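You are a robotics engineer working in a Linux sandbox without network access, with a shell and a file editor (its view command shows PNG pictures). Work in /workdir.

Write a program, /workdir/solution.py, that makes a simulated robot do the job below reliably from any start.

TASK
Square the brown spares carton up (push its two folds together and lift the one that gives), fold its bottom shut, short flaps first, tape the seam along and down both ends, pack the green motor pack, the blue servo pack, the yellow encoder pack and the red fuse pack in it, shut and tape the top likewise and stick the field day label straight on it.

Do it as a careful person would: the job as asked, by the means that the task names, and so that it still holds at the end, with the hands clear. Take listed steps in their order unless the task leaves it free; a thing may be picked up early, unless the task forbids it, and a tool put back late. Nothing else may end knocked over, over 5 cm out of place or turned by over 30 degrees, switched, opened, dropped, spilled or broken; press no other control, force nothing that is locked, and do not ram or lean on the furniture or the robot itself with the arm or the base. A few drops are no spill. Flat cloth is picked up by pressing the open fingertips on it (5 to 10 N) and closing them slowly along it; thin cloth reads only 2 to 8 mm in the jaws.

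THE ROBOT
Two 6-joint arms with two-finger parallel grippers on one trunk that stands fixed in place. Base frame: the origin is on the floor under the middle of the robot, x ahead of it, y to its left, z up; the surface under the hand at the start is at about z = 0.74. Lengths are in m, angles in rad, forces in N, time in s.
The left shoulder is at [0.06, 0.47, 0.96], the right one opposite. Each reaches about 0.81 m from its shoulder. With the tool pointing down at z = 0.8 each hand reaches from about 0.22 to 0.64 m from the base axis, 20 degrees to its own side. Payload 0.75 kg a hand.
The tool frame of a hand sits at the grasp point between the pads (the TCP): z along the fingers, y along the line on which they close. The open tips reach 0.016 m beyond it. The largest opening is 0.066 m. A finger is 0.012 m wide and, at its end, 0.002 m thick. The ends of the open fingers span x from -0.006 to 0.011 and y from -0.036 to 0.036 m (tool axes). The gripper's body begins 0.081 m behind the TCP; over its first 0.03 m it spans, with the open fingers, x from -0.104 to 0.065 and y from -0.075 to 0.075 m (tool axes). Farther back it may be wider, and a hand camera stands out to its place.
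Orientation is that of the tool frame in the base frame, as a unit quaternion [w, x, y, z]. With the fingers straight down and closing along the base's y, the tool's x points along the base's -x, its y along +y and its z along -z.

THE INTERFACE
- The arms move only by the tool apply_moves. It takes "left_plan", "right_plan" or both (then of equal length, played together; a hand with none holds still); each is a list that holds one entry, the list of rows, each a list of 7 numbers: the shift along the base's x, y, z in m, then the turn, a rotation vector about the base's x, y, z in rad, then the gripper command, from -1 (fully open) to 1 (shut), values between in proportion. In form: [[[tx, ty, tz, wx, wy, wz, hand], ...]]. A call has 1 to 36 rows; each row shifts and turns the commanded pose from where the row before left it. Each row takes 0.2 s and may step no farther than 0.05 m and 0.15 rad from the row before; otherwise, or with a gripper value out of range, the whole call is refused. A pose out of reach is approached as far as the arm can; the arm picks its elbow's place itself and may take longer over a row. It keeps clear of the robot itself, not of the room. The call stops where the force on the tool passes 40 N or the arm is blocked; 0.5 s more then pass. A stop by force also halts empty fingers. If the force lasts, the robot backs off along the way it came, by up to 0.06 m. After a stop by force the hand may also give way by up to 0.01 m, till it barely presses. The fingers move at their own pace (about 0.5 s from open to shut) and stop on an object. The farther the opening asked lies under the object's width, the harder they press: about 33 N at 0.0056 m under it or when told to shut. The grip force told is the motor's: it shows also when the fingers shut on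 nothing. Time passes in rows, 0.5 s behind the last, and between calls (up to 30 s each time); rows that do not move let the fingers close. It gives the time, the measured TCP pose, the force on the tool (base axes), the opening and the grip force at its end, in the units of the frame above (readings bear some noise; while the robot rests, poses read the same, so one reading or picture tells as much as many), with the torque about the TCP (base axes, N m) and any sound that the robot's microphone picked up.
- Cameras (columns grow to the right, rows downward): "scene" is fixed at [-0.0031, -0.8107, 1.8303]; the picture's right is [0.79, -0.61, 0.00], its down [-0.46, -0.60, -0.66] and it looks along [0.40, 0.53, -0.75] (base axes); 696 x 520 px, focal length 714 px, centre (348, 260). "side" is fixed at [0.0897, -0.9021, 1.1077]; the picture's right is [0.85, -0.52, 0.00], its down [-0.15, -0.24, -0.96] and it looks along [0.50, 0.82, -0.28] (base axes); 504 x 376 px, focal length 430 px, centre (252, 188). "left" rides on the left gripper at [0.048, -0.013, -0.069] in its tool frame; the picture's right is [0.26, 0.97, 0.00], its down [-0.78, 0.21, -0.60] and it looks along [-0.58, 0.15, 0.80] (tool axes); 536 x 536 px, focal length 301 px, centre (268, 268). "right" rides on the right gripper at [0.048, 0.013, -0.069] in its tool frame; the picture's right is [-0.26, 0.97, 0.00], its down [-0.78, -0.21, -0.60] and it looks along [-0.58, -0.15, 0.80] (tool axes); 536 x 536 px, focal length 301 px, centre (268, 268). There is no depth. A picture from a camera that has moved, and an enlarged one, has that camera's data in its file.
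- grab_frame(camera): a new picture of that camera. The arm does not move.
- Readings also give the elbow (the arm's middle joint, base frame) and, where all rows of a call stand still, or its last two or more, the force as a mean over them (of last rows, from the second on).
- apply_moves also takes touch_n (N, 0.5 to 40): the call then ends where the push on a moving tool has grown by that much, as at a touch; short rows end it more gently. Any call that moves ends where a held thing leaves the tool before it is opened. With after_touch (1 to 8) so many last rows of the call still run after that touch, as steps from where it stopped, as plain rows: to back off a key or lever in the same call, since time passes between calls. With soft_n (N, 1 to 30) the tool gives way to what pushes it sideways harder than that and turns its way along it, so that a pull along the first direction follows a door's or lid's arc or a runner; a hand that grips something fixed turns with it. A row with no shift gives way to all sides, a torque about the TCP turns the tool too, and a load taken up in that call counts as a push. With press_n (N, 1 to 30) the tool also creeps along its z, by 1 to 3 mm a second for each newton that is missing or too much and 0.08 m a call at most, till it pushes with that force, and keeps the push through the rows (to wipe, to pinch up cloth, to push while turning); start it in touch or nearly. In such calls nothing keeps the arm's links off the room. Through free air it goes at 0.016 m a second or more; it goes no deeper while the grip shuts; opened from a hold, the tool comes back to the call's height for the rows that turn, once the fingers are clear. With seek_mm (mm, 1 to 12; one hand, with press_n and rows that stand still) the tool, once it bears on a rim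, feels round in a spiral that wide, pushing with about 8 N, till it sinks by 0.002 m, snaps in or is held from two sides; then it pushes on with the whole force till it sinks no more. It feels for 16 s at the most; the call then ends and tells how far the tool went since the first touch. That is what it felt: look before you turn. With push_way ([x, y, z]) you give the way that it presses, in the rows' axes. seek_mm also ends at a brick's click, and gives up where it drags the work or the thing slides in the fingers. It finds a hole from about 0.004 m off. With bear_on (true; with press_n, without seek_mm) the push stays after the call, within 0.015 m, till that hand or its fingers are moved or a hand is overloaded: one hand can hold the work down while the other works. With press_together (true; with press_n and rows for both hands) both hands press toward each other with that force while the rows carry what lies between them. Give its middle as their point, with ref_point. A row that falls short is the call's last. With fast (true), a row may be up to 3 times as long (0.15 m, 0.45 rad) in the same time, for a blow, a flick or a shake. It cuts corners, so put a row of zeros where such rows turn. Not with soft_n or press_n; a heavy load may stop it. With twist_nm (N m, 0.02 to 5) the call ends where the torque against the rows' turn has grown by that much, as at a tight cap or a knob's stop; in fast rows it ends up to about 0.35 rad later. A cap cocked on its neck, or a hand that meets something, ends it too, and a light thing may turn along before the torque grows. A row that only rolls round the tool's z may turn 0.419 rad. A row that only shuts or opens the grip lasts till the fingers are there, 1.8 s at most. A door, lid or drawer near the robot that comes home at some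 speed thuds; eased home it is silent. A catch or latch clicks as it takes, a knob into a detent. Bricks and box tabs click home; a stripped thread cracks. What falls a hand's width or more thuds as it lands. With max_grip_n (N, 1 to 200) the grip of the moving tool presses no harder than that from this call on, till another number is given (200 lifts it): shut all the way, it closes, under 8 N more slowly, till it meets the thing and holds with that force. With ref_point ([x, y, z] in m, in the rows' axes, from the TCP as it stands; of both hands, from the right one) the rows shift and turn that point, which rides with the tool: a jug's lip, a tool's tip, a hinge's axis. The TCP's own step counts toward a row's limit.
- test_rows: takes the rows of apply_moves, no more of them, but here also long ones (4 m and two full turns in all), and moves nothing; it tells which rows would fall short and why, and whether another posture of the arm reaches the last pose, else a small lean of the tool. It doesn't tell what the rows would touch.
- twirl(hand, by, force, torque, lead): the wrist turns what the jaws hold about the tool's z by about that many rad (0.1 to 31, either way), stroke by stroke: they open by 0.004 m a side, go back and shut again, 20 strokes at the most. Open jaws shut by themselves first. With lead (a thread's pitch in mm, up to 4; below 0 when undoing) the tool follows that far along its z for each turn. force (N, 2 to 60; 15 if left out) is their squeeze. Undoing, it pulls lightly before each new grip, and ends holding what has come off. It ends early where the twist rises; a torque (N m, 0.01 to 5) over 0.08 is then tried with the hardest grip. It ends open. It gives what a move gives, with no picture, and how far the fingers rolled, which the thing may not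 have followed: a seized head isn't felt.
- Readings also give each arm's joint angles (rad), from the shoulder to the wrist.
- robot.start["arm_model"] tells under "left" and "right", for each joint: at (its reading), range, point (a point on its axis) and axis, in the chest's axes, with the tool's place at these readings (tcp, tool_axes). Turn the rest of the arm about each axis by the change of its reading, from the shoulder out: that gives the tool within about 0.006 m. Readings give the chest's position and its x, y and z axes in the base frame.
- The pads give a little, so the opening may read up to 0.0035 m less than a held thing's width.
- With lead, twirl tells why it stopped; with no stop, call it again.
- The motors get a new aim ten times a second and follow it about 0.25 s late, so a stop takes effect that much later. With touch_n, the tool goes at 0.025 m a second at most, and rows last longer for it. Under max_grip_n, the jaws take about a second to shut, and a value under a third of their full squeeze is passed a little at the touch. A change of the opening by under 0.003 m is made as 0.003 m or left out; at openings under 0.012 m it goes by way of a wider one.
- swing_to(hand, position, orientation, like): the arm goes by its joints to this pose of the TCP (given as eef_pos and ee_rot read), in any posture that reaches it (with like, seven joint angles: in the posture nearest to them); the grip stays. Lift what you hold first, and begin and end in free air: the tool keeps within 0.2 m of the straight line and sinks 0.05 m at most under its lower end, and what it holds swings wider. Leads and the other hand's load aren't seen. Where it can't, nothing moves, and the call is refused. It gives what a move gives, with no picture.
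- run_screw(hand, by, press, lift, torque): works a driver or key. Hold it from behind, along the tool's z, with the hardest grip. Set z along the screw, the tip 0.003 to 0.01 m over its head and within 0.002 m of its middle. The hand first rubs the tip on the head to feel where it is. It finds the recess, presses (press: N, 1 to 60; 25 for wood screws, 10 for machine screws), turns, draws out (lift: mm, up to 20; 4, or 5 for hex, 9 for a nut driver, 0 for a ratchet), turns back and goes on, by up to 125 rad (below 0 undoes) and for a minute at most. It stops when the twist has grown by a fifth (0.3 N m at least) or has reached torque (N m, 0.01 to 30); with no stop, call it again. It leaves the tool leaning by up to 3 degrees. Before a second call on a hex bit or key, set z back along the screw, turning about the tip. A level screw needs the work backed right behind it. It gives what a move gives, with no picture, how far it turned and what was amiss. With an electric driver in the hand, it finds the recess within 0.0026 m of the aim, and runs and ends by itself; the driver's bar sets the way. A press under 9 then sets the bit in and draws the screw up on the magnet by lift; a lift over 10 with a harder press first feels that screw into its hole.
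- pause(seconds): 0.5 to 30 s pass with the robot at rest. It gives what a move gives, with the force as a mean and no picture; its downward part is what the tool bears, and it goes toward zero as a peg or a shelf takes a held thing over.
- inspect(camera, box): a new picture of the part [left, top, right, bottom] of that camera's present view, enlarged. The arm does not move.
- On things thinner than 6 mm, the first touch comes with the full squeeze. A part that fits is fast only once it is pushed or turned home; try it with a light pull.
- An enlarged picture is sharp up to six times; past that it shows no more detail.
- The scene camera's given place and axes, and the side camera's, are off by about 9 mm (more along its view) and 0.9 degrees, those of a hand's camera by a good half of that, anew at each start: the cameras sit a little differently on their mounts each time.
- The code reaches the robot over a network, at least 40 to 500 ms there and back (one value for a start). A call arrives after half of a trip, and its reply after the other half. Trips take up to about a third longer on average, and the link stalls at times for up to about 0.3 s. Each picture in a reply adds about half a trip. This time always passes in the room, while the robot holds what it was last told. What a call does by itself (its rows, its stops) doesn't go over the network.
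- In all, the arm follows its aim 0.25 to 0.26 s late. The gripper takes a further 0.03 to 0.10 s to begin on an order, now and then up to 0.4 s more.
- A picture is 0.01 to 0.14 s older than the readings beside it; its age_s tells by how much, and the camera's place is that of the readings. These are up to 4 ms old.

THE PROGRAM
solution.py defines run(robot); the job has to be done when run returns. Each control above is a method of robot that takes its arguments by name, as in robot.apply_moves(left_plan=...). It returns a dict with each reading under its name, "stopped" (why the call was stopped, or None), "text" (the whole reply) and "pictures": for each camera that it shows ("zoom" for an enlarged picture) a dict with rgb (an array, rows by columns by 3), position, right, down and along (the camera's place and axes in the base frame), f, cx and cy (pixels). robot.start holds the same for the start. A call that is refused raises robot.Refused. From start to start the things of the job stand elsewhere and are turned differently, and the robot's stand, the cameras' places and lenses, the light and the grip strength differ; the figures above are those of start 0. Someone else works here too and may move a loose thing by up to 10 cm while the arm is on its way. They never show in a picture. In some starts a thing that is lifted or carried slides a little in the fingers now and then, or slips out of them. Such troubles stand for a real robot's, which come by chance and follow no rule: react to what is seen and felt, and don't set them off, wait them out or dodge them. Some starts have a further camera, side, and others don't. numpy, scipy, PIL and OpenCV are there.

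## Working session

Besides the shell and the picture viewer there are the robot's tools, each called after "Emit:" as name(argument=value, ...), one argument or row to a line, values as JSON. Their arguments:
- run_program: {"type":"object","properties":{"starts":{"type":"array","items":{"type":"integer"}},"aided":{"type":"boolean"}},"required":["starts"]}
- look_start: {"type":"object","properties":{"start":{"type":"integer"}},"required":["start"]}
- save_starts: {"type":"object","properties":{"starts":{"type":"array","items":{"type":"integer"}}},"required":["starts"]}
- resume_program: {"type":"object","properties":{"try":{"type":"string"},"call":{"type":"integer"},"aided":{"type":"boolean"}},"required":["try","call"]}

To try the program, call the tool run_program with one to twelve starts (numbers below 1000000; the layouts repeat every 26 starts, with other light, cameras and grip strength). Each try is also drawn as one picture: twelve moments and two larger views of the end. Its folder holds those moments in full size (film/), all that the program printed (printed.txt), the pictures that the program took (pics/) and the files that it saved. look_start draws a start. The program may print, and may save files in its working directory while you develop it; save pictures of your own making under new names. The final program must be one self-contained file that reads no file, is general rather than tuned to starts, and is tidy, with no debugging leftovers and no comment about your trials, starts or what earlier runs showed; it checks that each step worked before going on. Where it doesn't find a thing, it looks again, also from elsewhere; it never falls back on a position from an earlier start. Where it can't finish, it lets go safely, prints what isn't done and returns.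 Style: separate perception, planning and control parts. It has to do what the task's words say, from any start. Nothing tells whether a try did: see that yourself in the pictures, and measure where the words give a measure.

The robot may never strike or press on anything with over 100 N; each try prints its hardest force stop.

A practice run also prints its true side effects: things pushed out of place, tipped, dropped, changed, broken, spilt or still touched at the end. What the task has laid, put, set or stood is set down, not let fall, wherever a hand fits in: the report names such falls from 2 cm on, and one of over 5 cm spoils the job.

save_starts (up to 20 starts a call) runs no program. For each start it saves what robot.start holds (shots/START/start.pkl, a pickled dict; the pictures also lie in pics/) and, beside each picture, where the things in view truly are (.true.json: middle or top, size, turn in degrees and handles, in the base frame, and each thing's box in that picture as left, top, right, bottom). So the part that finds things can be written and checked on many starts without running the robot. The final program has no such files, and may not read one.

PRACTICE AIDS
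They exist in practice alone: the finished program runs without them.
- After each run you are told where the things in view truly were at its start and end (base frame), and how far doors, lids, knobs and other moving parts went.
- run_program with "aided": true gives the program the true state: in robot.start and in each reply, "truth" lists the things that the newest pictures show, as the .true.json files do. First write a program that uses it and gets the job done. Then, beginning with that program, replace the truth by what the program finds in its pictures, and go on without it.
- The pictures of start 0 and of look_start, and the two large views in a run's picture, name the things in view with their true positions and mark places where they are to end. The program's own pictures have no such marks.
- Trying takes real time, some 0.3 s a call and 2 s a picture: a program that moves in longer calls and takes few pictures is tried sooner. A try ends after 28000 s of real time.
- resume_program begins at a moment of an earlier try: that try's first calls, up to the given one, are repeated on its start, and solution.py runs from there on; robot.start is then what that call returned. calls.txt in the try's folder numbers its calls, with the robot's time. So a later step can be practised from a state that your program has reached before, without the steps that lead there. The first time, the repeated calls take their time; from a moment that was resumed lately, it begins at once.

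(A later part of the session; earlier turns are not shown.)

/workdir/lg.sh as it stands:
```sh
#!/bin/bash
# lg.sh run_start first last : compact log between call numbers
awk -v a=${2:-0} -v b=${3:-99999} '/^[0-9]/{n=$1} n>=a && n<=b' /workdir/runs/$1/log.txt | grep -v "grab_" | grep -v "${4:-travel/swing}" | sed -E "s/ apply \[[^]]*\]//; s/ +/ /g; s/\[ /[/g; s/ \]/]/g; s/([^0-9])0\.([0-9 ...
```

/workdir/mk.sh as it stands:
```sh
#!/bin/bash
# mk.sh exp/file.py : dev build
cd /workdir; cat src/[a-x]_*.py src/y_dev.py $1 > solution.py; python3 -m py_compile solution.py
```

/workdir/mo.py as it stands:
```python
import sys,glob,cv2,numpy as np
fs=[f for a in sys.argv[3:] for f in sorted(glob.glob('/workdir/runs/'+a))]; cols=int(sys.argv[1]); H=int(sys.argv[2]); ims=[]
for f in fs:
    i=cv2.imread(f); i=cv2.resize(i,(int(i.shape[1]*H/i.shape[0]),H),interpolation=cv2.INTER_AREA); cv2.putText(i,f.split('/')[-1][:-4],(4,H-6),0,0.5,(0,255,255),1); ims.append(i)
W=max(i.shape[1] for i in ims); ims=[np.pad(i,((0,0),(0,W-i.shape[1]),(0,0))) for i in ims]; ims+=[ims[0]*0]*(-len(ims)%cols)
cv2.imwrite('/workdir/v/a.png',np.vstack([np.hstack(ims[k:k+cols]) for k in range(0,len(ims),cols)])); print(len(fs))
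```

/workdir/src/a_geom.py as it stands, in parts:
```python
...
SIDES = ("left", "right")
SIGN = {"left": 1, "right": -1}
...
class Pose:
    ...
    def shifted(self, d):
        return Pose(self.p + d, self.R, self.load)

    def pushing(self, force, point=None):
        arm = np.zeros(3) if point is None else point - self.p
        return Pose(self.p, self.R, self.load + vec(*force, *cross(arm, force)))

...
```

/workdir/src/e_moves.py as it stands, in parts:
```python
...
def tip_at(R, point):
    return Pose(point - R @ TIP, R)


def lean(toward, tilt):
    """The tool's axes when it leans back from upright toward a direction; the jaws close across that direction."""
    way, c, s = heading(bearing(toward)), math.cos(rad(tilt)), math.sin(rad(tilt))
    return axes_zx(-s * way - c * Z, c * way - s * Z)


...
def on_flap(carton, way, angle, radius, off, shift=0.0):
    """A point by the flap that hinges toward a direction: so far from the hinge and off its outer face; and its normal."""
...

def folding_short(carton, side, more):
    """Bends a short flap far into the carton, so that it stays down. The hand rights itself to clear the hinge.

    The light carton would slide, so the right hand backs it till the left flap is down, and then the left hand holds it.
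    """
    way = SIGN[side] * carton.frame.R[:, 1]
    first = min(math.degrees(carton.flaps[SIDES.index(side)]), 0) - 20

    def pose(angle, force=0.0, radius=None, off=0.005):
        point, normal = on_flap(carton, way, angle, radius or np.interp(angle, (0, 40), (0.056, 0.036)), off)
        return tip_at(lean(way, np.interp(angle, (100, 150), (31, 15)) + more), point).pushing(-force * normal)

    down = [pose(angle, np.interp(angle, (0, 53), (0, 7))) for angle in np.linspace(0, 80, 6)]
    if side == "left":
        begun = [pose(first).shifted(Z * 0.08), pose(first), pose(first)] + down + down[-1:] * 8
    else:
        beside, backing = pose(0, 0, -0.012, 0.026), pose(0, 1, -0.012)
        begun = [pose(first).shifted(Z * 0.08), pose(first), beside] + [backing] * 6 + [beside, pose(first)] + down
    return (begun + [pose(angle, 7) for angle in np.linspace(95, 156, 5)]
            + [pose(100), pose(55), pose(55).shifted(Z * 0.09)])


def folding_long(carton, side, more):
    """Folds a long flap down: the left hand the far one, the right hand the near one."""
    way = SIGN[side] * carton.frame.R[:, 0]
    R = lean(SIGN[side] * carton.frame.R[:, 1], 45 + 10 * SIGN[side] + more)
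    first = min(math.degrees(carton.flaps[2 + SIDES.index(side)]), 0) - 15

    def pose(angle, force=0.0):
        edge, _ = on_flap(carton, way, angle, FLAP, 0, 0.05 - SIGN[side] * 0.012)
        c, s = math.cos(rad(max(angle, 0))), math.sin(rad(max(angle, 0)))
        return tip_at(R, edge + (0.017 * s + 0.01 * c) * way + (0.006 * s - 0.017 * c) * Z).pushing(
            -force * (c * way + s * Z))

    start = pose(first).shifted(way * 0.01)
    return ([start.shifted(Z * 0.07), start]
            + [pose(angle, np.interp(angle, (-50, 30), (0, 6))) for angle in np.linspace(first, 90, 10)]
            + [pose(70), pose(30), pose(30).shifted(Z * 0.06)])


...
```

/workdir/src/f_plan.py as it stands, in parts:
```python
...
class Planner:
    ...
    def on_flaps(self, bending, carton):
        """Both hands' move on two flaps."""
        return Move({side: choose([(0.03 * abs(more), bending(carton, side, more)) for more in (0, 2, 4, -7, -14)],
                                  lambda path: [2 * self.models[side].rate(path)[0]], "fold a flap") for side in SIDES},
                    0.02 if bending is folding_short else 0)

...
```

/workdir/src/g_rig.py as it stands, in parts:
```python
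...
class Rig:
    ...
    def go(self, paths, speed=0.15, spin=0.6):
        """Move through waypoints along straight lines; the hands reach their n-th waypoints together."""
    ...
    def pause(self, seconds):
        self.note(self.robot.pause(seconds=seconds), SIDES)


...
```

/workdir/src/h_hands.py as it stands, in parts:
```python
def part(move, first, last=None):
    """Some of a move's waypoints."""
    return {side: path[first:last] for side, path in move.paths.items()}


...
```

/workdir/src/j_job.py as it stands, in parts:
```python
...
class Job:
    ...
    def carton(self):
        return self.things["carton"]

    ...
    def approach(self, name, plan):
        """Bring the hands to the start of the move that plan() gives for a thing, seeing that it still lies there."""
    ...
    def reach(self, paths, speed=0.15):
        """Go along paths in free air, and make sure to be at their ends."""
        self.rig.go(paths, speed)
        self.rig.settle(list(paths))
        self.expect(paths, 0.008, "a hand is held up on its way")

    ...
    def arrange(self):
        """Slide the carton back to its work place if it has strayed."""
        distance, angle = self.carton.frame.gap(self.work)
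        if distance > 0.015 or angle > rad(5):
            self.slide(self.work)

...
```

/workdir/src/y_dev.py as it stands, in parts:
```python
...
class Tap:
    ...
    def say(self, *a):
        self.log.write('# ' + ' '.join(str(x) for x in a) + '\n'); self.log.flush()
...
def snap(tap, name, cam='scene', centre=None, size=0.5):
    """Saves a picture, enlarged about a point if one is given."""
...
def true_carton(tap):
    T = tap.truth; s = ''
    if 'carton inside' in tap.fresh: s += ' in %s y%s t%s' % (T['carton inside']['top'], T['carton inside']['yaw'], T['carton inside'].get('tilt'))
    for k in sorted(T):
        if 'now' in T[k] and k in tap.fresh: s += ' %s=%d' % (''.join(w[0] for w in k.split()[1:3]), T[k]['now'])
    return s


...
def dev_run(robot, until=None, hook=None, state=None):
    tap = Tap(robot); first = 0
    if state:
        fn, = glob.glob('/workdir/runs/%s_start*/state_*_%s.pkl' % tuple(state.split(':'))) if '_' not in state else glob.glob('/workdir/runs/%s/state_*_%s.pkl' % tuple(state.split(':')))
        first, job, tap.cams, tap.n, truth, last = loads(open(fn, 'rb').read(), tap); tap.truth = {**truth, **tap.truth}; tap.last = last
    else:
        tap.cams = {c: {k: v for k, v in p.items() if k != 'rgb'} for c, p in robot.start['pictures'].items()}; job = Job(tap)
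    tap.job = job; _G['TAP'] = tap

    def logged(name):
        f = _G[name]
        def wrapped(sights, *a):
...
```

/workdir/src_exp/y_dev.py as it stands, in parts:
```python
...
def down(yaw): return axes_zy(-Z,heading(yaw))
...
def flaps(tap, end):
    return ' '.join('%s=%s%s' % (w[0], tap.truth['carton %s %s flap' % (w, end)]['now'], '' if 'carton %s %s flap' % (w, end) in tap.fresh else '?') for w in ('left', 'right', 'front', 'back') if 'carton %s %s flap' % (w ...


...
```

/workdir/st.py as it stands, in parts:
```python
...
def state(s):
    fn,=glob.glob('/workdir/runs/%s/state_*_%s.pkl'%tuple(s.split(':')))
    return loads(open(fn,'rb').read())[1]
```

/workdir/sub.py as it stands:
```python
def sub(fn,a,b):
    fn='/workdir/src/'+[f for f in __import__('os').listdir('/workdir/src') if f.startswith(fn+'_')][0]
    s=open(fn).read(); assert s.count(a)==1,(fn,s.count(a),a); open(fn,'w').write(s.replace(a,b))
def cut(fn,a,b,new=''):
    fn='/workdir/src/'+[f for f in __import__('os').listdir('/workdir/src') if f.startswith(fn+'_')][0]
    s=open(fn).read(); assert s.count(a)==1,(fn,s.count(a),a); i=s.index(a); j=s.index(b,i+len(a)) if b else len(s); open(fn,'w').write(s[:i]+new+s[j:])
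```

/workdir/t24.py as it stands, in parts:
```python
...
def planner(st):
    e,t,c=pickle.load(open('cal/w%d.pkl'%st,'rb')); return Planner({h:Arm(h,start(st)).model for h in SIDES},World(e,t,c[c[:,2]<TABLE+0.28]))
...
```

```bash
cd /workdir && cat src/f_plan.py
```

```text
# ======================================================================
# Planning: room, reach and places. A margin of 1 is ample; under 0 a move can't be made.
# ======================================================================

SAFE_LEVEL = TABLE + 0.32
STAND = Block.spanning(Pose(), (-0.3, 0.17), (-0.7, 0.7), (0, 0.85))
GIVE = 0.004  # m by which a hand aims beyond its place for each newton that it exerts

# Balls (x, y, z, radius) that cover a shut finger and the rest of a hand, in the tool frame.
FINGER_BALLS = np.array([(0.002, 0.001, 0.012, 0.004), (0, 0.005, -0.005, 0.008), (0, 0.01, -0.028, 0.015),
                         (0, 0.014, -0.055, 0.022)])
HAND_BALLS = np.array([(0, -0.055, -0.095, 0.022), (0, 0, -0.095, 0.03), (0, 0.055, -0.095, 0.022), (0, 0, -0.14, 0.04),
                       (0, 0, -0.2, 0.04), (0.05, 0, -0.08, 0.026), (-0.08, 0, -0.125, 0.03)])


def outline(*things):
    """Tiny balls all over things."""
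    points = np.concatenate([block.surface() for thing in things for block in thing.blocks()])
    return np.column_stack([points, np.full(len(points), 0.001)])


def swept(balls, poses):
    return np.concatenate([np.column_stack([pose(balls[:, :3]), balls[:, 3]]) for pose in poses])


def apart(balls, others):
    distances = np.linalg.norm(balls[:, None, :3] - others[None, :, :3], axis=2)
    return float((distances - balls[:, 3:] - others[:, 3]).min())


def distance_from(block, balls):
    """How far a block is from the nearest of the balls."""
    return float((block.distance(balls[:, :3]) - balls[:, 3]).min())


def choose(options, margins, purpose):
    """Of (cost, option) pairs, the option whose least margin is best for its cost."""
    best, choice = -math.inf, None
    for cost, option in sorted(options, key=lambda pair: pair[0]):
        least = 1.0
        if least - cost <= best:
            break
        for margin in margins(option):
            least = min(least, margin)
            if least <= max(0.0, best + cost):
                break
        else:
            best, choice = least - cost, option
    if choice is None:
        raise Trouble("there is no room or no reach to " + purpose)
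    return choice


def places(xs, ys, yaws):
    """Frames on the table, on a grid given by (first, last, step) three times; the turn is in degrees."""
    ranges = [np.arange(first, last + step / 2, step) for first, last, step in (xs, ys, yaws)]
    return [flat_pose(x, y, TABLE, rad(yaw)) for x, y, yaw in itertools.product(*ranges)]


def effort(a, b):
    """The cost of moving a thing between two frames."""
    return norm((b.p - a.p)[:2]) + 0.2 * abs(wrap(b.yaw - a.yaw))


Move = collections.namedtuple("Move", "paths gap")  # each hand's waypoints, and the jaws' gap


class Grasp(collections.namedtuple("Grasp", "side block grip gap")):
    """A hand's move onto a pack; the grip is its pose in the frame of the pack's block."""

    @property
    def paths(self):
        return {self.side: descent(self.block.pose * self.grip)}


class GunGrasp(collections.namedtuple("GunGrasp", "frame grip")):
    """The right hand's move onto the lying gun, whose frame this is."""

    side, gap = "right", 0.052

    @property
    def paths(self):
        return {"right": fetching(self.frame * self.grip)}


class Labelling(collections.namedtuple("Labelling", "side label flip skew place tilt")):
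    """A hand's move onto the label, with its grip, the label's place on the carton and the other hand's lean there."""

    gap = 0.03

    @property
    def paths(self):
        return {self.side: peeling(self.label, self.flip, self.skew)}


class World:
    """What is known to stand where."""

    def __init__(self, edge, things, clutter_points):
        self.edge, self.things, self.clutter = edge, things, cKDTree(clutter_points)
        self.lifted = None  # the name of a thing that a hand has taken from its place

    def but(self, name, thing):
        """The world as it would be with a thing elsewhere."""
        other = copy.copy(self)
        other.things = {**self.things, name: thing}
        return other

    def clearance(self, balls, without=()):
        points = balls[:, :3]
        distance = self.clutter.query(points, distance_upper_bound=0.12)[0] - 0.004
        blocks = [block for name, thing in self.things.items() if name not in (*without, self.lifted)
                  for block in thing.blocks()]
        for block in blocks + [STAND]:
            distance = np.minimum(distance, block.distance(points))
        return float((distance - balls[:, 3]).min())

    def room(self, balls, without=()):
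        over_table = 1.0 if "table" in without else (balls[:, 2] - balls[:, 3] - TABLE).min() / 0.005
        return min(over_table, (self.clearance(balls, without) - 0.003) / 0.022)


class Planner:
    def __init__(self, models, world):
        self.models, self.world = models, world

    def with_carton(self, carton):
        return Planner(self.models, self.world.but("carton", carton))

    def balls(self, side, poses, gap, held=None):
        """Balls that cover a hand, what it holds (balls in the tool frame) and its forearm, at all these poses."""
        model, finger = self.models[side], FINGER_BALLS + (0, gap / 2, 0, 0)
        hand = np.concatenate([finger, finger * (1, -1, 1, 1), HAND_BALLS] + ([] if held is None else [held]))
        wrists = np.array([pose.p - model.hand * pose.R[:, 2] for pose in poses])
        elbows = model.elbows(wrists)
        forearm = np.concatenate([wrists + k * (elbows - wrists) for k in (0.2, 0.4, 0.6, 0.8, 1.0)])
        return np.concatenate([swept(hand, poses), np.column_stack([forearm, np.full(len(forearm), 0.035)])])

    def margins(self, move, without=(), held=None):
        for side, path in move.paths.items():
            yield self.models[side].rate(path)[0]
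        for side, path in move.paths.items():
            yield self.world.room(self.balls(side, along(path), move.gap, held), without)
            aims = [pose.shifted(GIVE * pose.load[:3]) for pose in path]
            yield distance_from(STAND, self.balls(side, aims, move.gap)) / 0.025

    def route(self, side, here, goal, gap, held, others):
        """Joint angles to pass through on a clear way to a goal; others are the balls of the other arm."""
        model = self.models[side]

        def retreats(q):
            """Postures higher up and nearer the shoulder, each as a list of one stop; and the empty list."""
            pose = model.chain(q)[0]
            rise, inward = max(SAFE_LEVEL - pose.p[2], 0), unit((model.shoulder - pose.p) * (1, 1, 0))
            tracks = [model.follow(along([pose, pose.shifted(up * Z + back * inward)]), q)
                      for up, back in ((rise / 2, 0.02), (rise, 0.04), (rise + 0.08, 0.08), (rise, 0.18))]
            return [[]] + [[tuple(track[-1])] for track in tracks
                           if track is not None and model.room(track) > 0.05 and (track[:, 4] * q[4]).min() > 0]

        @functools.cache
        def clearance(a, b):
            track = np.concatenate([np.linspace(c, d, 2 + int(np.abs(d - c).max() / 0.08))
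                                    for c, d in itertools.pairwise(model.stops(a, b))])
            balls = self.balls(side, [model.chain(q)[0] for q in track], gap, held)
            return min(self.world.clearance(balls), apart(balls, others) - 0.01, (balls[:, 2] - balls[:, 3]).min() - TABLE)

        here, goal, home = tuple(here), tuple(goal), tuple(model.solve(self.home(side))[0])
        ends = min(clearance(here, here), clearance(goal, goal))
        floor, ample = min(0.0, ends - 0.006), min(0.03, ends - 0.002)
        ways = [[here] + up + aside + over + [goal] for up in retreats(here) for aside in ([], [home]) for over in retreats(goal)]
        way = choose([(0.02 * len(way) + 0.02 * np.abs(np.diff(way, axis=0)).max(1).sum(), way) for way in ways],
                     lambda way: ((clearance(*leg) - floor) / (ample - floor) for leg in zip(way, way[1:])),
                     "move the %s hand" % side)
        return np.array(way[1:])

    def home(self, side):
        return Pose((0.33, SIGN[side] * 0.36, SAFE_LEVEL), lean(vec(-1, SIGN[side] * 0.4, 0), 10))

    def watch(self, side, target, distance, toward, slant):
        """A move to where a hand's camera sees a target well, from about this bearing, distance and slant."""
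        options = [(0.01 * abs(steeper) + 0.004 * abs(aside) + 2 * more,
                    Move({side: [watching(target, heading(toward + rad(aside)), distance + more, slant - steeper)]}, MAX_GAP))
                   for steeper in (20, 10, 0, -10, -20) for aside in (-30, 0, 30) for more in (0, 0.06, 0.15)]

        def margins(move):
            yield from self.margins(move)
            yield (self.world.clearance(self.balls(side, move.paths[side], MAX_GAP)) - 0.02) / 0.03

        return choose(options, margins, "look with the %s hand" % side)

    # ---- the flat carton

    def drag(self, start, goal):
        """The move that takes the flat carton to a goal: by the right hand alone where it needn't turn."""
        def paths(side, spots):
            shoulder = self.models[side].shoulder
            for spot in (vec(x, y, 0) for x, y in spots):
                ends = [start.middle(spot), goal.middle(spot)]
                reach = max(norm((end - shoulder)[:2]) for end in ends)
                if reach < 0.66 and min(end[0] for end in ends) > self.world.edge + 0.02:
                    path = dragging(start, goal, spot, shoulder, float(np.interp(reach, (0.57, 0.63), (5, 16))))
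                    yield spot, functools.cache(lambda path=path: min(
                        self.margins(Move({side: path}, 0.03), ("carton", *PACKS)))), path

        if abs(wrap(goal.frame.yaw - start.frame.yaw)) < rad(4):
            options = [(norm(spot), ([margin], {"right": path}))
                       for spot, margin, path in paths("right", itertools.product((-0.06, 0, 0.06), repeat=2))]
        else:
            spots = list(itertools.product((-0.165, -0.11, 0, 0.11, 0.165), (-0.105, 0, 0.105)))
            options = [(3 * (0.4 - norm(a - b)), ([left_margin, right_margin], {"left": left, "right": right}))
                       for (a, left_margin, left), (b, right_margin, right)
                       in itertools.product(paths("left", spots), paths("right", spots))
                       if norm(a - b) > 0.24 and min(l.p[1] - r.p[1] for l, r in zip(left, right)) > 0.1]
        return Move(choose(options, lambda option: (margin() for margin in option[0]), "drag the carton")[1], 0.03)

    def sliding_room(self, start, goal):
        balls = swept(outline(Sleeve.flat(0, 0, 0)) - (0, 0, TABLE, 0), along([start.middle, goal.middle], 0.02, 0.1))
        return self.world.room(balls, ("carton", "table", *PACKS))

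    def squaring_margins(self, frame):
        yield (frame.p[0] - self.world.edge - 0.075) / 0.03
        yield from self.margins(Move(squaring(frame), 0), ("carton", "table", *PACKS))
        leaning = [Sleeve(frame * Pose(-0.01 * X), rad(angle)) for angle in (22, 45, 68, 90, 112, 135)]
        yield self.world.room(outline(Sleeve(frame), *leaning), ("carton", "table", *PACKS))

    def squaring_place(self, flat):
        options = [(1.5 * effort(flat.middle, place), Sleeve.flat(*place.p[:2], place.yaw))
                   for place in places((0.34, 0.5, 0.02), (-0.32, -0.14, 0.02), (-100, -60, 5))]
        straight = [(cost - 0.1, Sleeve.flat(*option.middle.p[:2], flat.frame.yaw)) for cost, option in options
                    if abs(wrap(option.frame.yaw - flat.frame.yaw)) < rad(2.5)]
        return choose([(-0.3, flat)] + straight + options, lambda option: self.squaring_margins(option.frame),
                      "square the carton")

    def way(self, flat, goal):
        """The places through which the flat carton is dragged to a goal, turning it a part of the way at a time."""
        if goal is flat:
            return [flat]
        angle = wrap(goal.frame.yaw - flat.frame.yaw)
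        turns = math.ceil((abs(angle) - rad(4)) / rad(35))
        spots = [tuple(place.p[:2]) for place in places((0.32, 0.5, 0.02), (-0.32, -0.12, 0.02), (0, 0, 1))]
        first, last = (0, *flat.middle.p[:2]), (turns, *goal.middle.p[:2])

        @functools.cache
        def at(stop):
            lying = Sleeve.flat(*stop[1:], flat.frame.yaw + angle * stop[0] / max(turns, 1))
            return lying, min(1.0, (stop[1] - self.world.edge - 0.07) / 0.03, self.sliding_room(lying, lying))

        queue, reached = [(0.0, [first])], set()
        while queue:
            cost, stops = heapq.heappop(queue)
            stop = stops[-1]
            if stop in reached:
                continue
            if len(stops) > 1:
                (before, had), (lying, has) = at(stops[-2]), at(stop)
                if self.sliding_room(before, lying) < min(had, has, 0.3) - 0.1 or not self.can(self.drag, before, lying):
                    continue
            if stop == last:
                return [at(stop)[0] for stop in stops]
            reached.add(stop)
            onward = [(stop[0] + 1, *spot) for spot in spots + [last[1:]] if math.dist(spot, stop[1:]) < 0.07]
            for step in ([last] if stop[0] == turns else onward) + [(0, *spot) for spot in spots if stop == first]:
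                if step == last or at(step)[1] > 0.1:
                    heapq.heappush(queue, (cost + 0.25 - 0.1 * at(step)[1] + math.dist(step[1:], stop[1:]), stops + [step]))
        raise Trouble("there is no room to turn the flat carton")

    @staticmethod
    def can(plan, *arguments):
        try:
            plan(*arguments)
        except Trouble:
            return False
        return True

    # ---- the carton between both hands

    def carry(self, start, goal, rolls, without=()):
        """Both hands' move between two axes of the carton, with one of these rolls; and its margin."""
        def margins(paths):
            return self.margins(Move(paths, 0.045), ("carton", *without))

        def best(roll):
            styles = list(itertools.product((0, 20, -20, 40, -40), (13, 17)) if roll else itertools.product([0], (17, 35, 56)))
            paths = {side: choose([(0.005 * abs(aside), carrying(side, start, goal, first + aside, roll, tilt))
                                   for first in (0, 180) for aside, tilt in styles],
                                  lambda path: margins({side: path}), "carry the carton") for side in SIDES}
            return Move(paths, 0.045), min(margins(paths))

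        return choose([(0.0, best(roll)) for roll in rolls if self.can(best, roll)], lambda option: option[1:],
                      "carry the carton")

    def on_flaps(self, bending, carton):
        """Both hands' move on two flaps."""
        return Move({side: choose([(0.03 * abs(more), bending(carton, side, more)) for more in (0, 2, 4, -7, -14)],
                                  lambda path: [2 * self.models[side].rate(path)[0]], "fold a flap") for side in SIDES},
                    0.02 if bending is folding_short else 0)

    def work_moves(self, carton):
        """All that the hands do at the standing carton: the moves, each with what is held in it."""
        yield Move({"left": holding_flaps(carton) + holding_aside(carton)}, MAX_GAP), None
        for grip in (gun_grip(), sagged(gun_grip(), 1.3)):
            yield Move({"right": taping(carton, grip)}, 0.02), swept(outline(Gun(Pose())), [grip.inv()])
        yield self.on_flaps(folding_short, carton), None
        yield self.on_flaps(folding_long, carton.folded(0, 0, *[0 if carton.inverted else -60] * 2)), None
        if not carton.inverted:
            yield self.on_flaps(spreading, carton), None
            for name, size in PACKS.items():
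                yield Move({"right": descent(stowed(carton, name, PACKS)[0] * pack_grip(size), 0.2)}, MAX_GAP), None

    def work_margins(self, frame):
        cartons = [Carton(frame, inverted, (0, 0, 0, 0)) for inverted in (True, False)]
        yield (cartons[1].pieces()[0][:, 0].min() - self.world.edge + 0.04) / 0.04
        yield self.world.room(outline(cartons[1].folded(0, 0, -108, -108)), ("carton", "table", *PACKS))
        try:
            for move, held in itertools.chain(*map(self.work_moves, cartons)):
                yield from self.margins(move, ("carton", "gun", *PACKS), held)
            yield self.carry(*map(clamp_axis, cartons), (180, -180), PACKS)[1] + 0.1
        except Trouble:
            yield -1.0

    def work_place(self):
        usual = flat_pose(0.42, -0.18, TABLE, rad(30))
        return choose([(effort(usual, place), place) for place in places((0.34, 0.48, 0.01), (-0.24, -0.12, 0.02),
                                                                        (10, 40, 5))],
                      self.work_margins, "work on the carton")

    def traffic(self, way, work):
        """Low balls that cover what the carton and the hands sweep through in the whole job."""
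        lying = way[-1]
        upright = Carton(work, False, np.radians((0, 0, -108, -108)))
        moves = [(self.drag(a, b), None) for a, b in zip(way, way[1:])] + [(Move(squaring(lying.frame), 0), None)]
        moves += [*self.work_moves(Carton(work, True, (0, 0, 0, 0))), *self.work_moves(upright.folded(0, 0, 0, 0))]
        for axis in [clamp_axis(upright)] + [clamp_axis(Sleeve(lying.frame * Pose(x * X), rad(90))) for x in (0, -0.04)]:
            moves.append((Move({side: [fork(side, axis, roll, 0.03) for roll in (0, 180)] for side in SIDES}, 0.045), None))
        balls = np.concatenate(
            [self.balls(side, along(path), move.gap, held) for move, held in moves for side, path in move.paths.items()]
            + [swept(outline(Sleeve.flat(0, 0, 0)) - (0, 0, TABLE, 0), along([flat.middle for flat in way], 0.02, 0.1)),
               outline(upright, *(Sleeve(lying.frame * Pose(x * X), rad(135)) for x in (0, -0.04)))])
        return balls[balls[:, 2] - balls[:, 3] < TABLE + 0.07]

    # ---- the packs

    @staticmethod
    def grasps(side, block, stowing=False):
        """A hand's ways to take a pack, with their costs; one that it is to put into the carton it has to hold straight."""
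        leans = itertools.product((8, 0, 16), [(0, 0)]) if stowing else itertools.product(
            (8, 0, 16, 24, 32, 40), ((0, 0), (9, 0), (-9, 0), (17, 0), (-17, 0), (0, 14), (0, -14)))
        for (tilt, (sideways, askew)), spun, play in itertools.product(leans, map(block.spun, range(4)), (0.026, 0.018, 0.011)):
            width = spun.size[1] + 0.006 * bool(askew)
            if width < (min(block.size[:2]) + 0.001 if stowing else 0.056):
                gripped = Block(spun.pose * flat_pose(0, 0, 0, rad(askew)), spun.size)
                yield (0.012 * abs(tilt - 8) + 0.03 * abs(sideways) + 0.02 * abs(askew)
                       + 20 * (0.026 - play + width - min(block.size[:2])),
                       Grasp(side, gripped, pack_grip(spun.size, tilt, sideways), min(width + play, MAX_GAP)))

    def grasp(self, name, side, block, stowing=False):
        return choose(self.grasps(side, block, stowing), lambda grasp: self.margins(grasp, (name,)), "take the %s pack" % name)

    def first_to_move(self, names):
        """Which of these packs is best moved first, and by which hand. The right one has to hand it over."""
        options = [(cost + 0.25 * (side == "right") - 0.1 * grasp.block.pose.p[1], (name, grasp)) for name in names
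                   for side in SIDES for cost, grasp in self.grasps(side, self.world.things[name])]
        name, grasp = choose(options, lambda option: self.margins(option[1], option[:1]), "take a pack out of the way")
        return name, grasp.side

    def spot(self, name, grasp, suits, costs):
        """Where a grasped pack is best put down: a free place that suits."""
        shoulder = self.models[grasp.side].shoulder

        def margins(block):
            yield (block.corners()[:, 0].min() - self.world.edge) / 0.02
            yield (self.world.clearance(outline(block), (name,)) - 0.01) / 0.035
            yield from suits(block)
            yield from self.margins(grasp._replace(block=block), (name,))

        return choose([(costs(place.p) + 0.002 * abs(aside),
                        standing_on(TABLE, grasp.block.size, *place.p[:2], bearing(shoulder - place.p) + rad(aside)))
                       for place in places((0.28, 0.58, 0.02), (-0.12, 0.46, 0.02), (0, 0, 1))
                       for aside in (0, 45, -45, 90, -90)], margins, "put the %s pack down" % name)

    def handing_over(self, name, grasp):
        """Where a grasped pack is put down for the other hand to take it."""
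        taker = OTHER[grasp.side]

        def suits(block):
            yield (0.64 - norm((block.pose.p - self.models[taker].shoulder)[:2])) / 0.04
            yield max(min(self.margins(Grasp(taker, spun, pack_grip(spun.size), MAX_GAP), (name,)))
                      for spun in map(block.spun, range(4)) if spun.size[1] <= spun.size[0])

        return self.spot(name, grasp, suits, lambda point: norm(point[:2] - (0.36, 0.02)))

    def in_the_way(self, name, traffic, work):
        """Whether a pack lies in the traffic, or will be out of reach once the carton stands at its work place."""
        block, later = self.world.things[name], self.with_carton(Carton(work, False, np.radians((0, 0, -60, -60))))
        return distance_from(block, traffic) < 0.01 or not (self.can(later.grasp, name, "left", block)
                                                            or self.can(later.grasp, name, "right", block, True))

    def parking(self, name, grasp, traffic):
        """Where the left hand puts a grasped pack to have it out of the traffic."""
        return self.spot(name, grasp, lambda spot: [(distance_from(spot, traffic) - 0.018) / 0.02],
                         lambda point: 1.5 * norm((point - grasp.block.pose.p)[:2]))

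    # ---- the gun

    def gun_grasp(self):
        """A grasp of the gun with which the carton can be taped. The jaws set right a gun that lies a little askew."""
        frame, carton = self.world.things["gun"].frame, self.world.things["carton"]

        def margins(grasp):
            yield from self.margins(grasp, ("gun",))
            for times in (0, 1.3):
                yield self.models["right"].rate(taping(carton, sagged(grasp.grip, times)))[0]

        return choose([(0.01 * (31 - tilt) + 0.025 * abs(askew),
                        GunGrasp(frame.turned(turn(Z, rad(askew)), frame(gun_grip().p)), gun_grip(tilt)))
                       for tilt in (31, 27, 23, 19) for askew in (0, 7, -7, 14, -14)], margins, "take the tape gun")

    def gun_return(self, frame, grip):
        """The move that lays the gun down where it was, or nearly so."""
        return choose([(0.03 * abs(askew), GunGrasp(frame.turned(turn(Z, rad(askew))), grip)) for askew in (0, 8, -8, 16, -16)],
                      lambda move: self.margins(move, ("gun", "table")), "lay the tape gun down")

    # ---- the label

    def labelling(self):
        """The best way to take the label and stick it on, and its margin."""
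        carton, label = self.world.things["carton"], self.world.things["feeder"].frame

        def margins(way):
            dabs = dabbing(way.place, 0.031, way.tilt) + dabbing(way.place, -0.033, way.tilt)
            yield from self.margins(way, ("feeder",))
            yield from self.margins(Move({way.side: laying(way.place, way.flip, way.skew)}, 0.01), ("carton",))
            yield from self.margins(Move({OTHER[way.side]: dabs}, 0.03), ("carton",))

        places = {side: carton.frame * flat_pose(-0.032, 0, carton.top, -SIGN[side] * math.pi / 2) for side in SIDES}
        way = choose([(0.02 * abs(skew) + 0.005 * (tilt - 25), Labelling(side, label, flip, skew, places[side], tilt))
                      for side in SIDES for flip in (1, -1) for skew in (0, 15, -15, 30, -30) for tilt in (25, 40, 55)],
                     margins, "take the label and stick it on")
        return way, min(margins(way)) - 0.02 * abs(way.skew)

    def labelling_place(self):
        """Where the shut carton has to stand for the label to be taken and stuck on."""
        carton = self.world.things["carton"]

        def margins(moved):
            if moved is not carton:
                yield (moved.pieces()[0][:, 0].min() - self.world.edge + 0.01) / 0.03
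                frames = along([carton.frame, moved.frame])
                yield self.world.room(outline(*map(carton.moved, frames)), ("carton", "table")) + 0.2
            planner = self.with_carton(moved)
            yield planner.labelling()[1] if self.can(planner.labelling) else -1.0
            if moved is not carton:
                move = clamp_axis(carton), clamp_axis(moved), (0,)
                yield self.carry(*move)[1] if self.can(self.carry, *move) else -1.0

        return choose([(-0.5, carton)] + [(effort(carton.frame, place), carton.moved(place)) for place in
                                          places((0.33, 0.45, 0.03), (-0.34, 0.18, 0.04), (-15, 45, 15))],
                      margins, "take the label and stick it on")
```

```bash
cd /workdir && cat > /tmp/ed.py <<'EOF'
from sub import *
cut('e', 'def folding_short(carton, side, more):', 'def folding_long(', '''def folding_short(carton, side, more):
    """Bends a short flap far into the carton, so that it stays down. The hand rights itself to clear the hinge.

    The light carton follows fingertips that slide on it. So they keep to one spot near the flap's edge till it is level,
    and then take a new one nearer the hinge.
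    """
    way = SIGN[side] * carton.frame.R[:, 1]

    def pose(angle, radius, force=0.0):
        point, normal = on_flap(carton, way, angle, radius, 0.005)
        return tip_at(lean(way, np.interp(angle, (100, 150), (31, 15)) + more), point).pushing(-force * normal)

    start = pose(min(math.degrees(carton.flaps[SIDES.index(side)]), 0) - 20, 0.06)
    return ([start.shifted(Z * 0.08), start]
            + [pose(angle, 0.06, min(angle / 4, 4)) for angle in np.linspace(0, 90, 7)]
            + [pose(65, 0.06), pose(45, 0.06), pose(45, 0.036)]
            + [pose(angle, 0.036, 7) for angle in np.linspace(66, 156, 7)]
            + [pose(100, 0.036), pose(55, 0.036), pose(55, 0.036).shifted(Z * 0.09)])


''')
sub('f', '0.02 if bending is folding_short else 0', '0.04 if bending is folding_short else 0')
sub('y', "    if state:\n", "    if isinstance(state, dict): state = state[int(os.getcwd().split('start')[-1])]\n    if state:\n")
EOF
PYTHONPATH=. python3 /tmp/ed.py
cat > exp/q2.py <<'EOF'
def hook(job,tap):
    self=job; rig=job.rig
    self.arrange()
    move = self.approach("carton", lambda: self.planner.on_flaps(folding_short, self.carton))
    self.reach(part(move, 1, 2))
    for a,b in ((2,4),(4,5),(5,6),(6,7),(7,9),(9,12),(12,15),(15,19)):
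        rig.go(part(move,a,b),0.045); snap(tap,'k%d'%b,'scene',job.carton.frame((0,0,0.15)),0.5); tap.say(b,true_carton(tap))
    rig.pause(8); rig.go(part(move,-3),0.08); snap(tap,'out','scene',job.carton.frame((0,0,0.15)),0.5); tap.say(b,true_carton(tap))
    return True
def run(robot):
    dev_run(robot, hook=hook, state={15:'080_start15:187'})
EOF
./mk.sh exp/q2.py; ls runs/080_start{0,4,6,7,15}/state*; cat exp/full.py
```

```text
runs/080_start0/state_00_0.pkl
runs/080_start0/state_01_48.pkl
runs/080_start15/state_00_0.pkl
runs/080_start15/state_01_103.pkl
runs/080_start15/state_01_119.pkl
runs/080_start15/state_01_48.pkl
runs/080_start15/state_01_64.pkl
runs/080_start15/state_01_83.pkl
runs/080_start15/state_02_132.pkl
runs/080_start15/state_02_136.pkl
runs/080_start15/state_03_162.pkl
runs/080_start15/state_04_187.pkl
runs/080_start15/state_04_211.pkl
runs/080_start15/state_04_214.pkl
runs/080_start15/state_04_217.pkl
runs/080_start15/state_04_220.pkl
runs/080_start4/state_00_0.pkl
runs/080_start4/state_01_101.pkl
runs/080_start4/state_01_119.pkl
runs/080_start4/state_01_137.pkl
runs/080_start4/state_01_150.pkl
runs/080_start4/state_01_166.pkl
runs/080_start4/state_01_48.pkl
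runs/080_start4/state_01_66.pkl
runs/080_start4/state_01_84.pkl
runs/080_start4/state_02_178.pkl
runs/080_start4/state_02_182.pkl
runs/080_start4/state_02_208.pkl
runs/080_start4/state_02_234.pkl
runs/080_start4/state_03_260.pkl
runs/080_start4/state_04_285.pkl
runs/080_start4/state_04_309.pkl
runs/080_start4/state_04_312.pkl
runs/080_start4/state_04_315.pkl
runs/080_start6/state_00_0.pkl
runs/080_start6/state_01_115.pkl
runs/080_start6/state_01_126.pkl
runs/080_start6/state_01_138.pkl
runs/080_start6/state_01_154.pkl
runs/080_start6/state_01_171.pkl
runs/080_start6/state_01_48.pkl
runs/080_start6/state_01_61.pkl
runs/080_start6/state_01_79.pkl
runs/080_start6/state_01_97.pkl
runs/080_start6/state_02_184.pkl
runs/080_start6/state_02_188.pkl
runs/080_start6/state_03_213.pkl
runs/080_start6/state_04_238.pkl
runs/080_start6/state_04_262.pkl
runs/080_start6/state_04_288.pkl
runs/080_start6/state_04_303.pkl
runs/080_start7/state_00_0.pkl
runs/080_start7/state_01_112.pkl
runs/080_start7/state_01_128.pkl
runs/080_start7/state_01_48.pkl
runs/080_start7/state_01_65.pkl
runs/080_start7/state_01_82.pkl
runs/080_start7/state_01_99.pkl
runs/080_start7/state_02_144.pkl
runs/080_start7/state_02_149.pkl
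runs/080_start7/state_03_175.pkl
runs/080_start7/state_04_199.pkl
runs/080_start7/state_04_227.pkl
runs/080_start7/state_04_230.pkl
runs/080_start7/state_04_233.pkl
runs/080_start7/state_04_236.pkl
def hook(job,tap):
    after(job,'meet',lambda: tap.say('met',describe(job.carton),job.rig['right'].force))
    for n in ('bend','finish','carry'): after(job,n,lambda: snap(tap,'c','scene',job.carton.frame((0,0,0.1)),0.5))
    f=Scout.look_at_end
    def g(self,side):
        s=f(self,side); cv2.imwrite('s_%03d_end.png'%tap.n,s.view.rgb[...,::-1]); return s
    Scout.look_at_end=g
    r=Job.recover; n=[0]
    def rec(self):
        snap(tap,'fail','scene'); n[0]+=1
        if n[0]>5: raise SystemExit
        r(self)
    Job.recover=rec
def run(robot):
    try: dev_run(robot, hook=hook)
    except SystemExit: pass
```

Emit:
resume_program(
  try="080_start15",
  call=187,
  aided=true,
)

```text
start 15: the program ran to its end; ended at 387 s after 29 calls; force stops 0; side effects: none; picture: runs/084_start15/film.png
truly, at the start (base frame, m): green motor pack middle [0.463, 0.279, 0.76], turned 97.0 degrees; brown spares carton inside top [0.451, -0.144, 0.818], turned -90.0 degrees; blue servo pack middle [0.451, 0.054, 0.757], turned -174.0 degrees; yellow encoder pack middle [0.348, 0.034, 0.759], turned -38.0 degrees; red fuse pack middle [0.338, 0.136, 0.752], turned -7.0 degrees; field day label middle [0.597, 0.104, 0.815], turned -89.0 degrees; brown spares carton front bottom flap middle [0.407, -0.144, 0.742], turned to 0.0 degrees (shut 90.0, open 0.0); brown spares carton back bottom flap middle [0.406, -0.294, 0.751], turned to 0.0 degrees (shut 90.0, open 0.0); brown spares carton left bottom flap middle [0.411, -0.109, 0.748], turned to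 0.0 degrees (shut 90.0, open 0.0); brown spares carton right bottom flap middle [0.41, -0.329, 0.744], turned to -0.0 degrees (shut 90.0, open 0.0); brown spares carton back wall middle [0.495, -0.295, 0.751], turned to 178.0 degrees (shut 90.0, open 0.0); brown spares carton left wall middle [0.496, -0.11, 0.748], turned to 2.0 degrees (shut 90.0, open 0.0); brown spares carton right wall middle [0.495, -0.33, 0.744], turned to 2.0 degrees (shut 90.0, open 0.0); brown spares carton left top flap middle [0.58, -0.11, 0.748], turned to 0.0 degrees (shut 90.0, open 0.0); brown spares carton front top flap middle [0.584, -0.145, 0.742], turned to 0.0 degrees (shut 90.0, open 0.0); brown spares carton back top flap middle [0.584, -0.295, 0.751], turned to 0.0 degrees (shut 90.0, open 0.0)
truly, at the end (base frame, m): brown spares carton middle [0.322, -0.216, 0.866], turned -57.0 degrees; green motor pack middle [0.471, 0.34, 0.76], turned -151.0 degrees; brown spares carton inside top [0.386, -0.174, 0.911], turned -57.0 degrees; blue servo pack middle [0.551, 0.442, 0.757], turned 176.0 degrees; yellow encoder pack middle [0.351, 0.34, 0.759], turned -23.0 degrees; red fuse pack middle [0.434, 0.424, 0.752], turned 173.0 degrees; field day label middle [0.597, 0.104, 0.815], turned -89.0 degrees; brown spares carton left bottom flap middle [0.347, -0.114, 0.914], turned to 88.6 degrees (shut 90.0, open 0.0); brown spares carton right bottom flap middle [0.428, -0.237, 0.911], turned to 93.0 degrees (shut 90.0, open 0.0); brown spares carton front bottom flap middle [0.322, -0.216, 0.955], turned to 0.1 degrees (shut 90.0, open 0.0); brown spares carton back bottom flap middle [0.453, -0.135, 0.955], turned to -0.7 degrees (shut 90.0, open 0.0); brown spares carton right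 wall middle [0.449, -0.269, 0.866], turned to 88.7 degrees (shut 90.0, open 0.0); brown spares carton left wall middle [0.326, -0.082, 0.866], turned to 88.7 degrees (shut 90.0, open 0.0); brown spares carton back wall middle [0.453, -0.135, 0.866], turned to 91.3 degrees (shut 90.0, open 0.0); brown spares carton right top flap middle [0.448, -0.269, 0.782], turned to -0.0 degrees (shut 90.0, open 0.0); brown spares carton left top flap middle [0.326, -0.082, 0.782], turned to -0.0 degrees (shut 90.0, open 0.0)
truly, parts that move: brown spares carton front bottom flap turns from 90 (shut) to 0 (open) degrees: 0 at the start, 0 to 0.1 on the way, 0.1 at the end; brown spares carton back bottom flap turns from 90 (shut) to 0 (open) degrees: 0 at the start, -2 to 0.1 on the way, -0.7 at the end; brown spares carton left bottom flap turns from 90 (shut) to 0 (open) degrees: 0 at the start, 0 to 146.9 on the way, 88.6 at the end; brown spares carton right bottom flap turns from 90 (shut) to 0 (open) degrees: -0 at the start, -0 to 153.9 on the way, 93 at the end; brown spares carton back wall turns from 90 (shut) to 0 (open) degrees: 178 at the start, 91.3 to 178 on the way, 91.3 at the end; brown spares carton left wall turns from 90 (shut) to 0 (open) degrees: 2 at the start, 2 to 88.7 on the way, 88.7 at the end; brown spares carton right wall turns from 90 (shut) to 0 (open) degrees: 2 at the start, 2 to 88.7 on the way, 88.7 at the end; brown spares carton left top flap turns from 90 (shut) to 0 (open) degrees: 0 at the start, 0 to 0 on the way, -0 at the end
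```

```bash
cd /workdir && W=300 ./lg.sh 084_start15 187 230 "travel/swing\|travel/set_jaws\|inspe\|grab_\|settle"; python3 mo.py 4 240 "084_start15/s_*"
```

```text
195 359s dev_run/hook/reach |l p[.314 -.056 .985] e[-2 1 2] f[0 -1 1] g40 |r p[.465 -.304 .985] e[0 -2 3] f[0 1 2] g40
198 363s _run_code/dev_run/hook |l p[.334 -.09 .989] e[0 -2 2] f[-4 6 0] g40 |r p[.446 -.274 .983] e[0 -2 -4] f[8 -3 1] g40
# 4 in [.386, -.178, .911] y-57.0 tNone bb=0 bw=91 fb=0 lb=15 lt=0 lw=88 rb=13 rt=0 rw=88
200 364s _run_code/dev_run/hook |l p[.341 -.101 .982] e[0 -1 0] f[-6 9 1] g40 |r p[.439 -.263 .978] e[1 -4 -5] f[7 -2 2] g40
# 5 in [.386, -.178, .911] y-57.0 tNone bb=0 bw=91 fb=0 lb=29 lt=0 lw=88 rb=26 rt=0 rw=88
202 365s _run_code/dev_run/hook |l p[.348 -.112 .973] e[-1 0 -1] f[-6 8 2] g40 |r p[.433 -.253 .971] e[2 -5 -3] f[6 -3 2] g40
# 6 in [.385, -.177, .911] y-57.0 tNone bb=0 bw=91 fb=0 lb=44 lt=0 lw=88 rb=40 rt=0 rw=88
204 366s _run_code/dev_run/hook |l p[.353 -.121 .96] e[-1 -1 -2] f[-5 8 3] g40 |r p[.428 -.242 .958] e[2 -4 -4] f[3 -3 6] g40
# 7 in [.385, -.177, .911] y-57.0 tNone bb=0 bw=91 fb=0 lb=61 lt=0 lw=88 rb=58 rt=0 rw=88
206 368s _run_code/dev_run/hook |l p[.358 -.128 .93] e[-2 2 -3] f[-1 0 7] g40 |r p[.424 -.235 .928] e[3 -6 -5] f[1 -2 6] g40
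# 9 in [.385, -.176, .911] y-57.0 tNone bb=0 bw=91 fb=0 lb=97 lt=0 lw=88 rb=98 rt=0 rw=88
208 371s _run_code/dev_run/hook |l p[.341 -.098 .953] e[2 -1 -3] f[4 -7 -1] g40 |r p[.44 -.262 .954] e[0 -1 -3] f[-1 0 1] g40
# 12 in [.385, -.175, .911] y-57.0 tNone bb=0 bw=92 fb=0 lb=49 lt=0 lw=87 rb=49 rt=0 rw=87
210 373s _run_code/dev_run/hook |l p[.346 -.105 .915] e[-1 4 -14] f[2 -4 6] g40 |r p[.431 -.249 .923] e[-1 0 -7] f[1 0 10] g40
# 15 in [.384, -.176, .911] y-57.0 tNone bb=0 bw=92 fb=0 lb=129 lt=0 lw=87 rb=112 rt=0 rw=87
212 375s _run_code/dev_run/hook |l p[.352 -.098 .909] e[11 1 11] f[7 -9 3] g40 |r p[.435 -.25 .906] e[-4 10 7] f[-4 10 13] g40
# 19 in [.386, -.166, .912] y-58.0 tNone bb=-1 bw=94 fb=0 lb=146 lt=0 lw=85 rb=153 rt=0 rw=85
214 pause {'seconds': 8} 383s dev_run/hook/pause |l p[.353 -.097 .908] e[12 2 10] f[6 -8 4] g40 |r p[.434 -.25 .905] e[-5 10 7] f[-6 10 11] g40
215 386s _run_code/dev_run/hook |l p[.34 -.103 1.045] e[-3 -2 2] f[-4 7 -2] g40 |r p[.439 -.259 1.041] e[1 -1 -1] f[2 0 -2] g40
# 19 in [.386, -.174, .911] y-57.0 tNone bb=0 bw=91 fb=0 lb=88 lt=0 lw=88 rb=93 rt=0 rw=88
9
```

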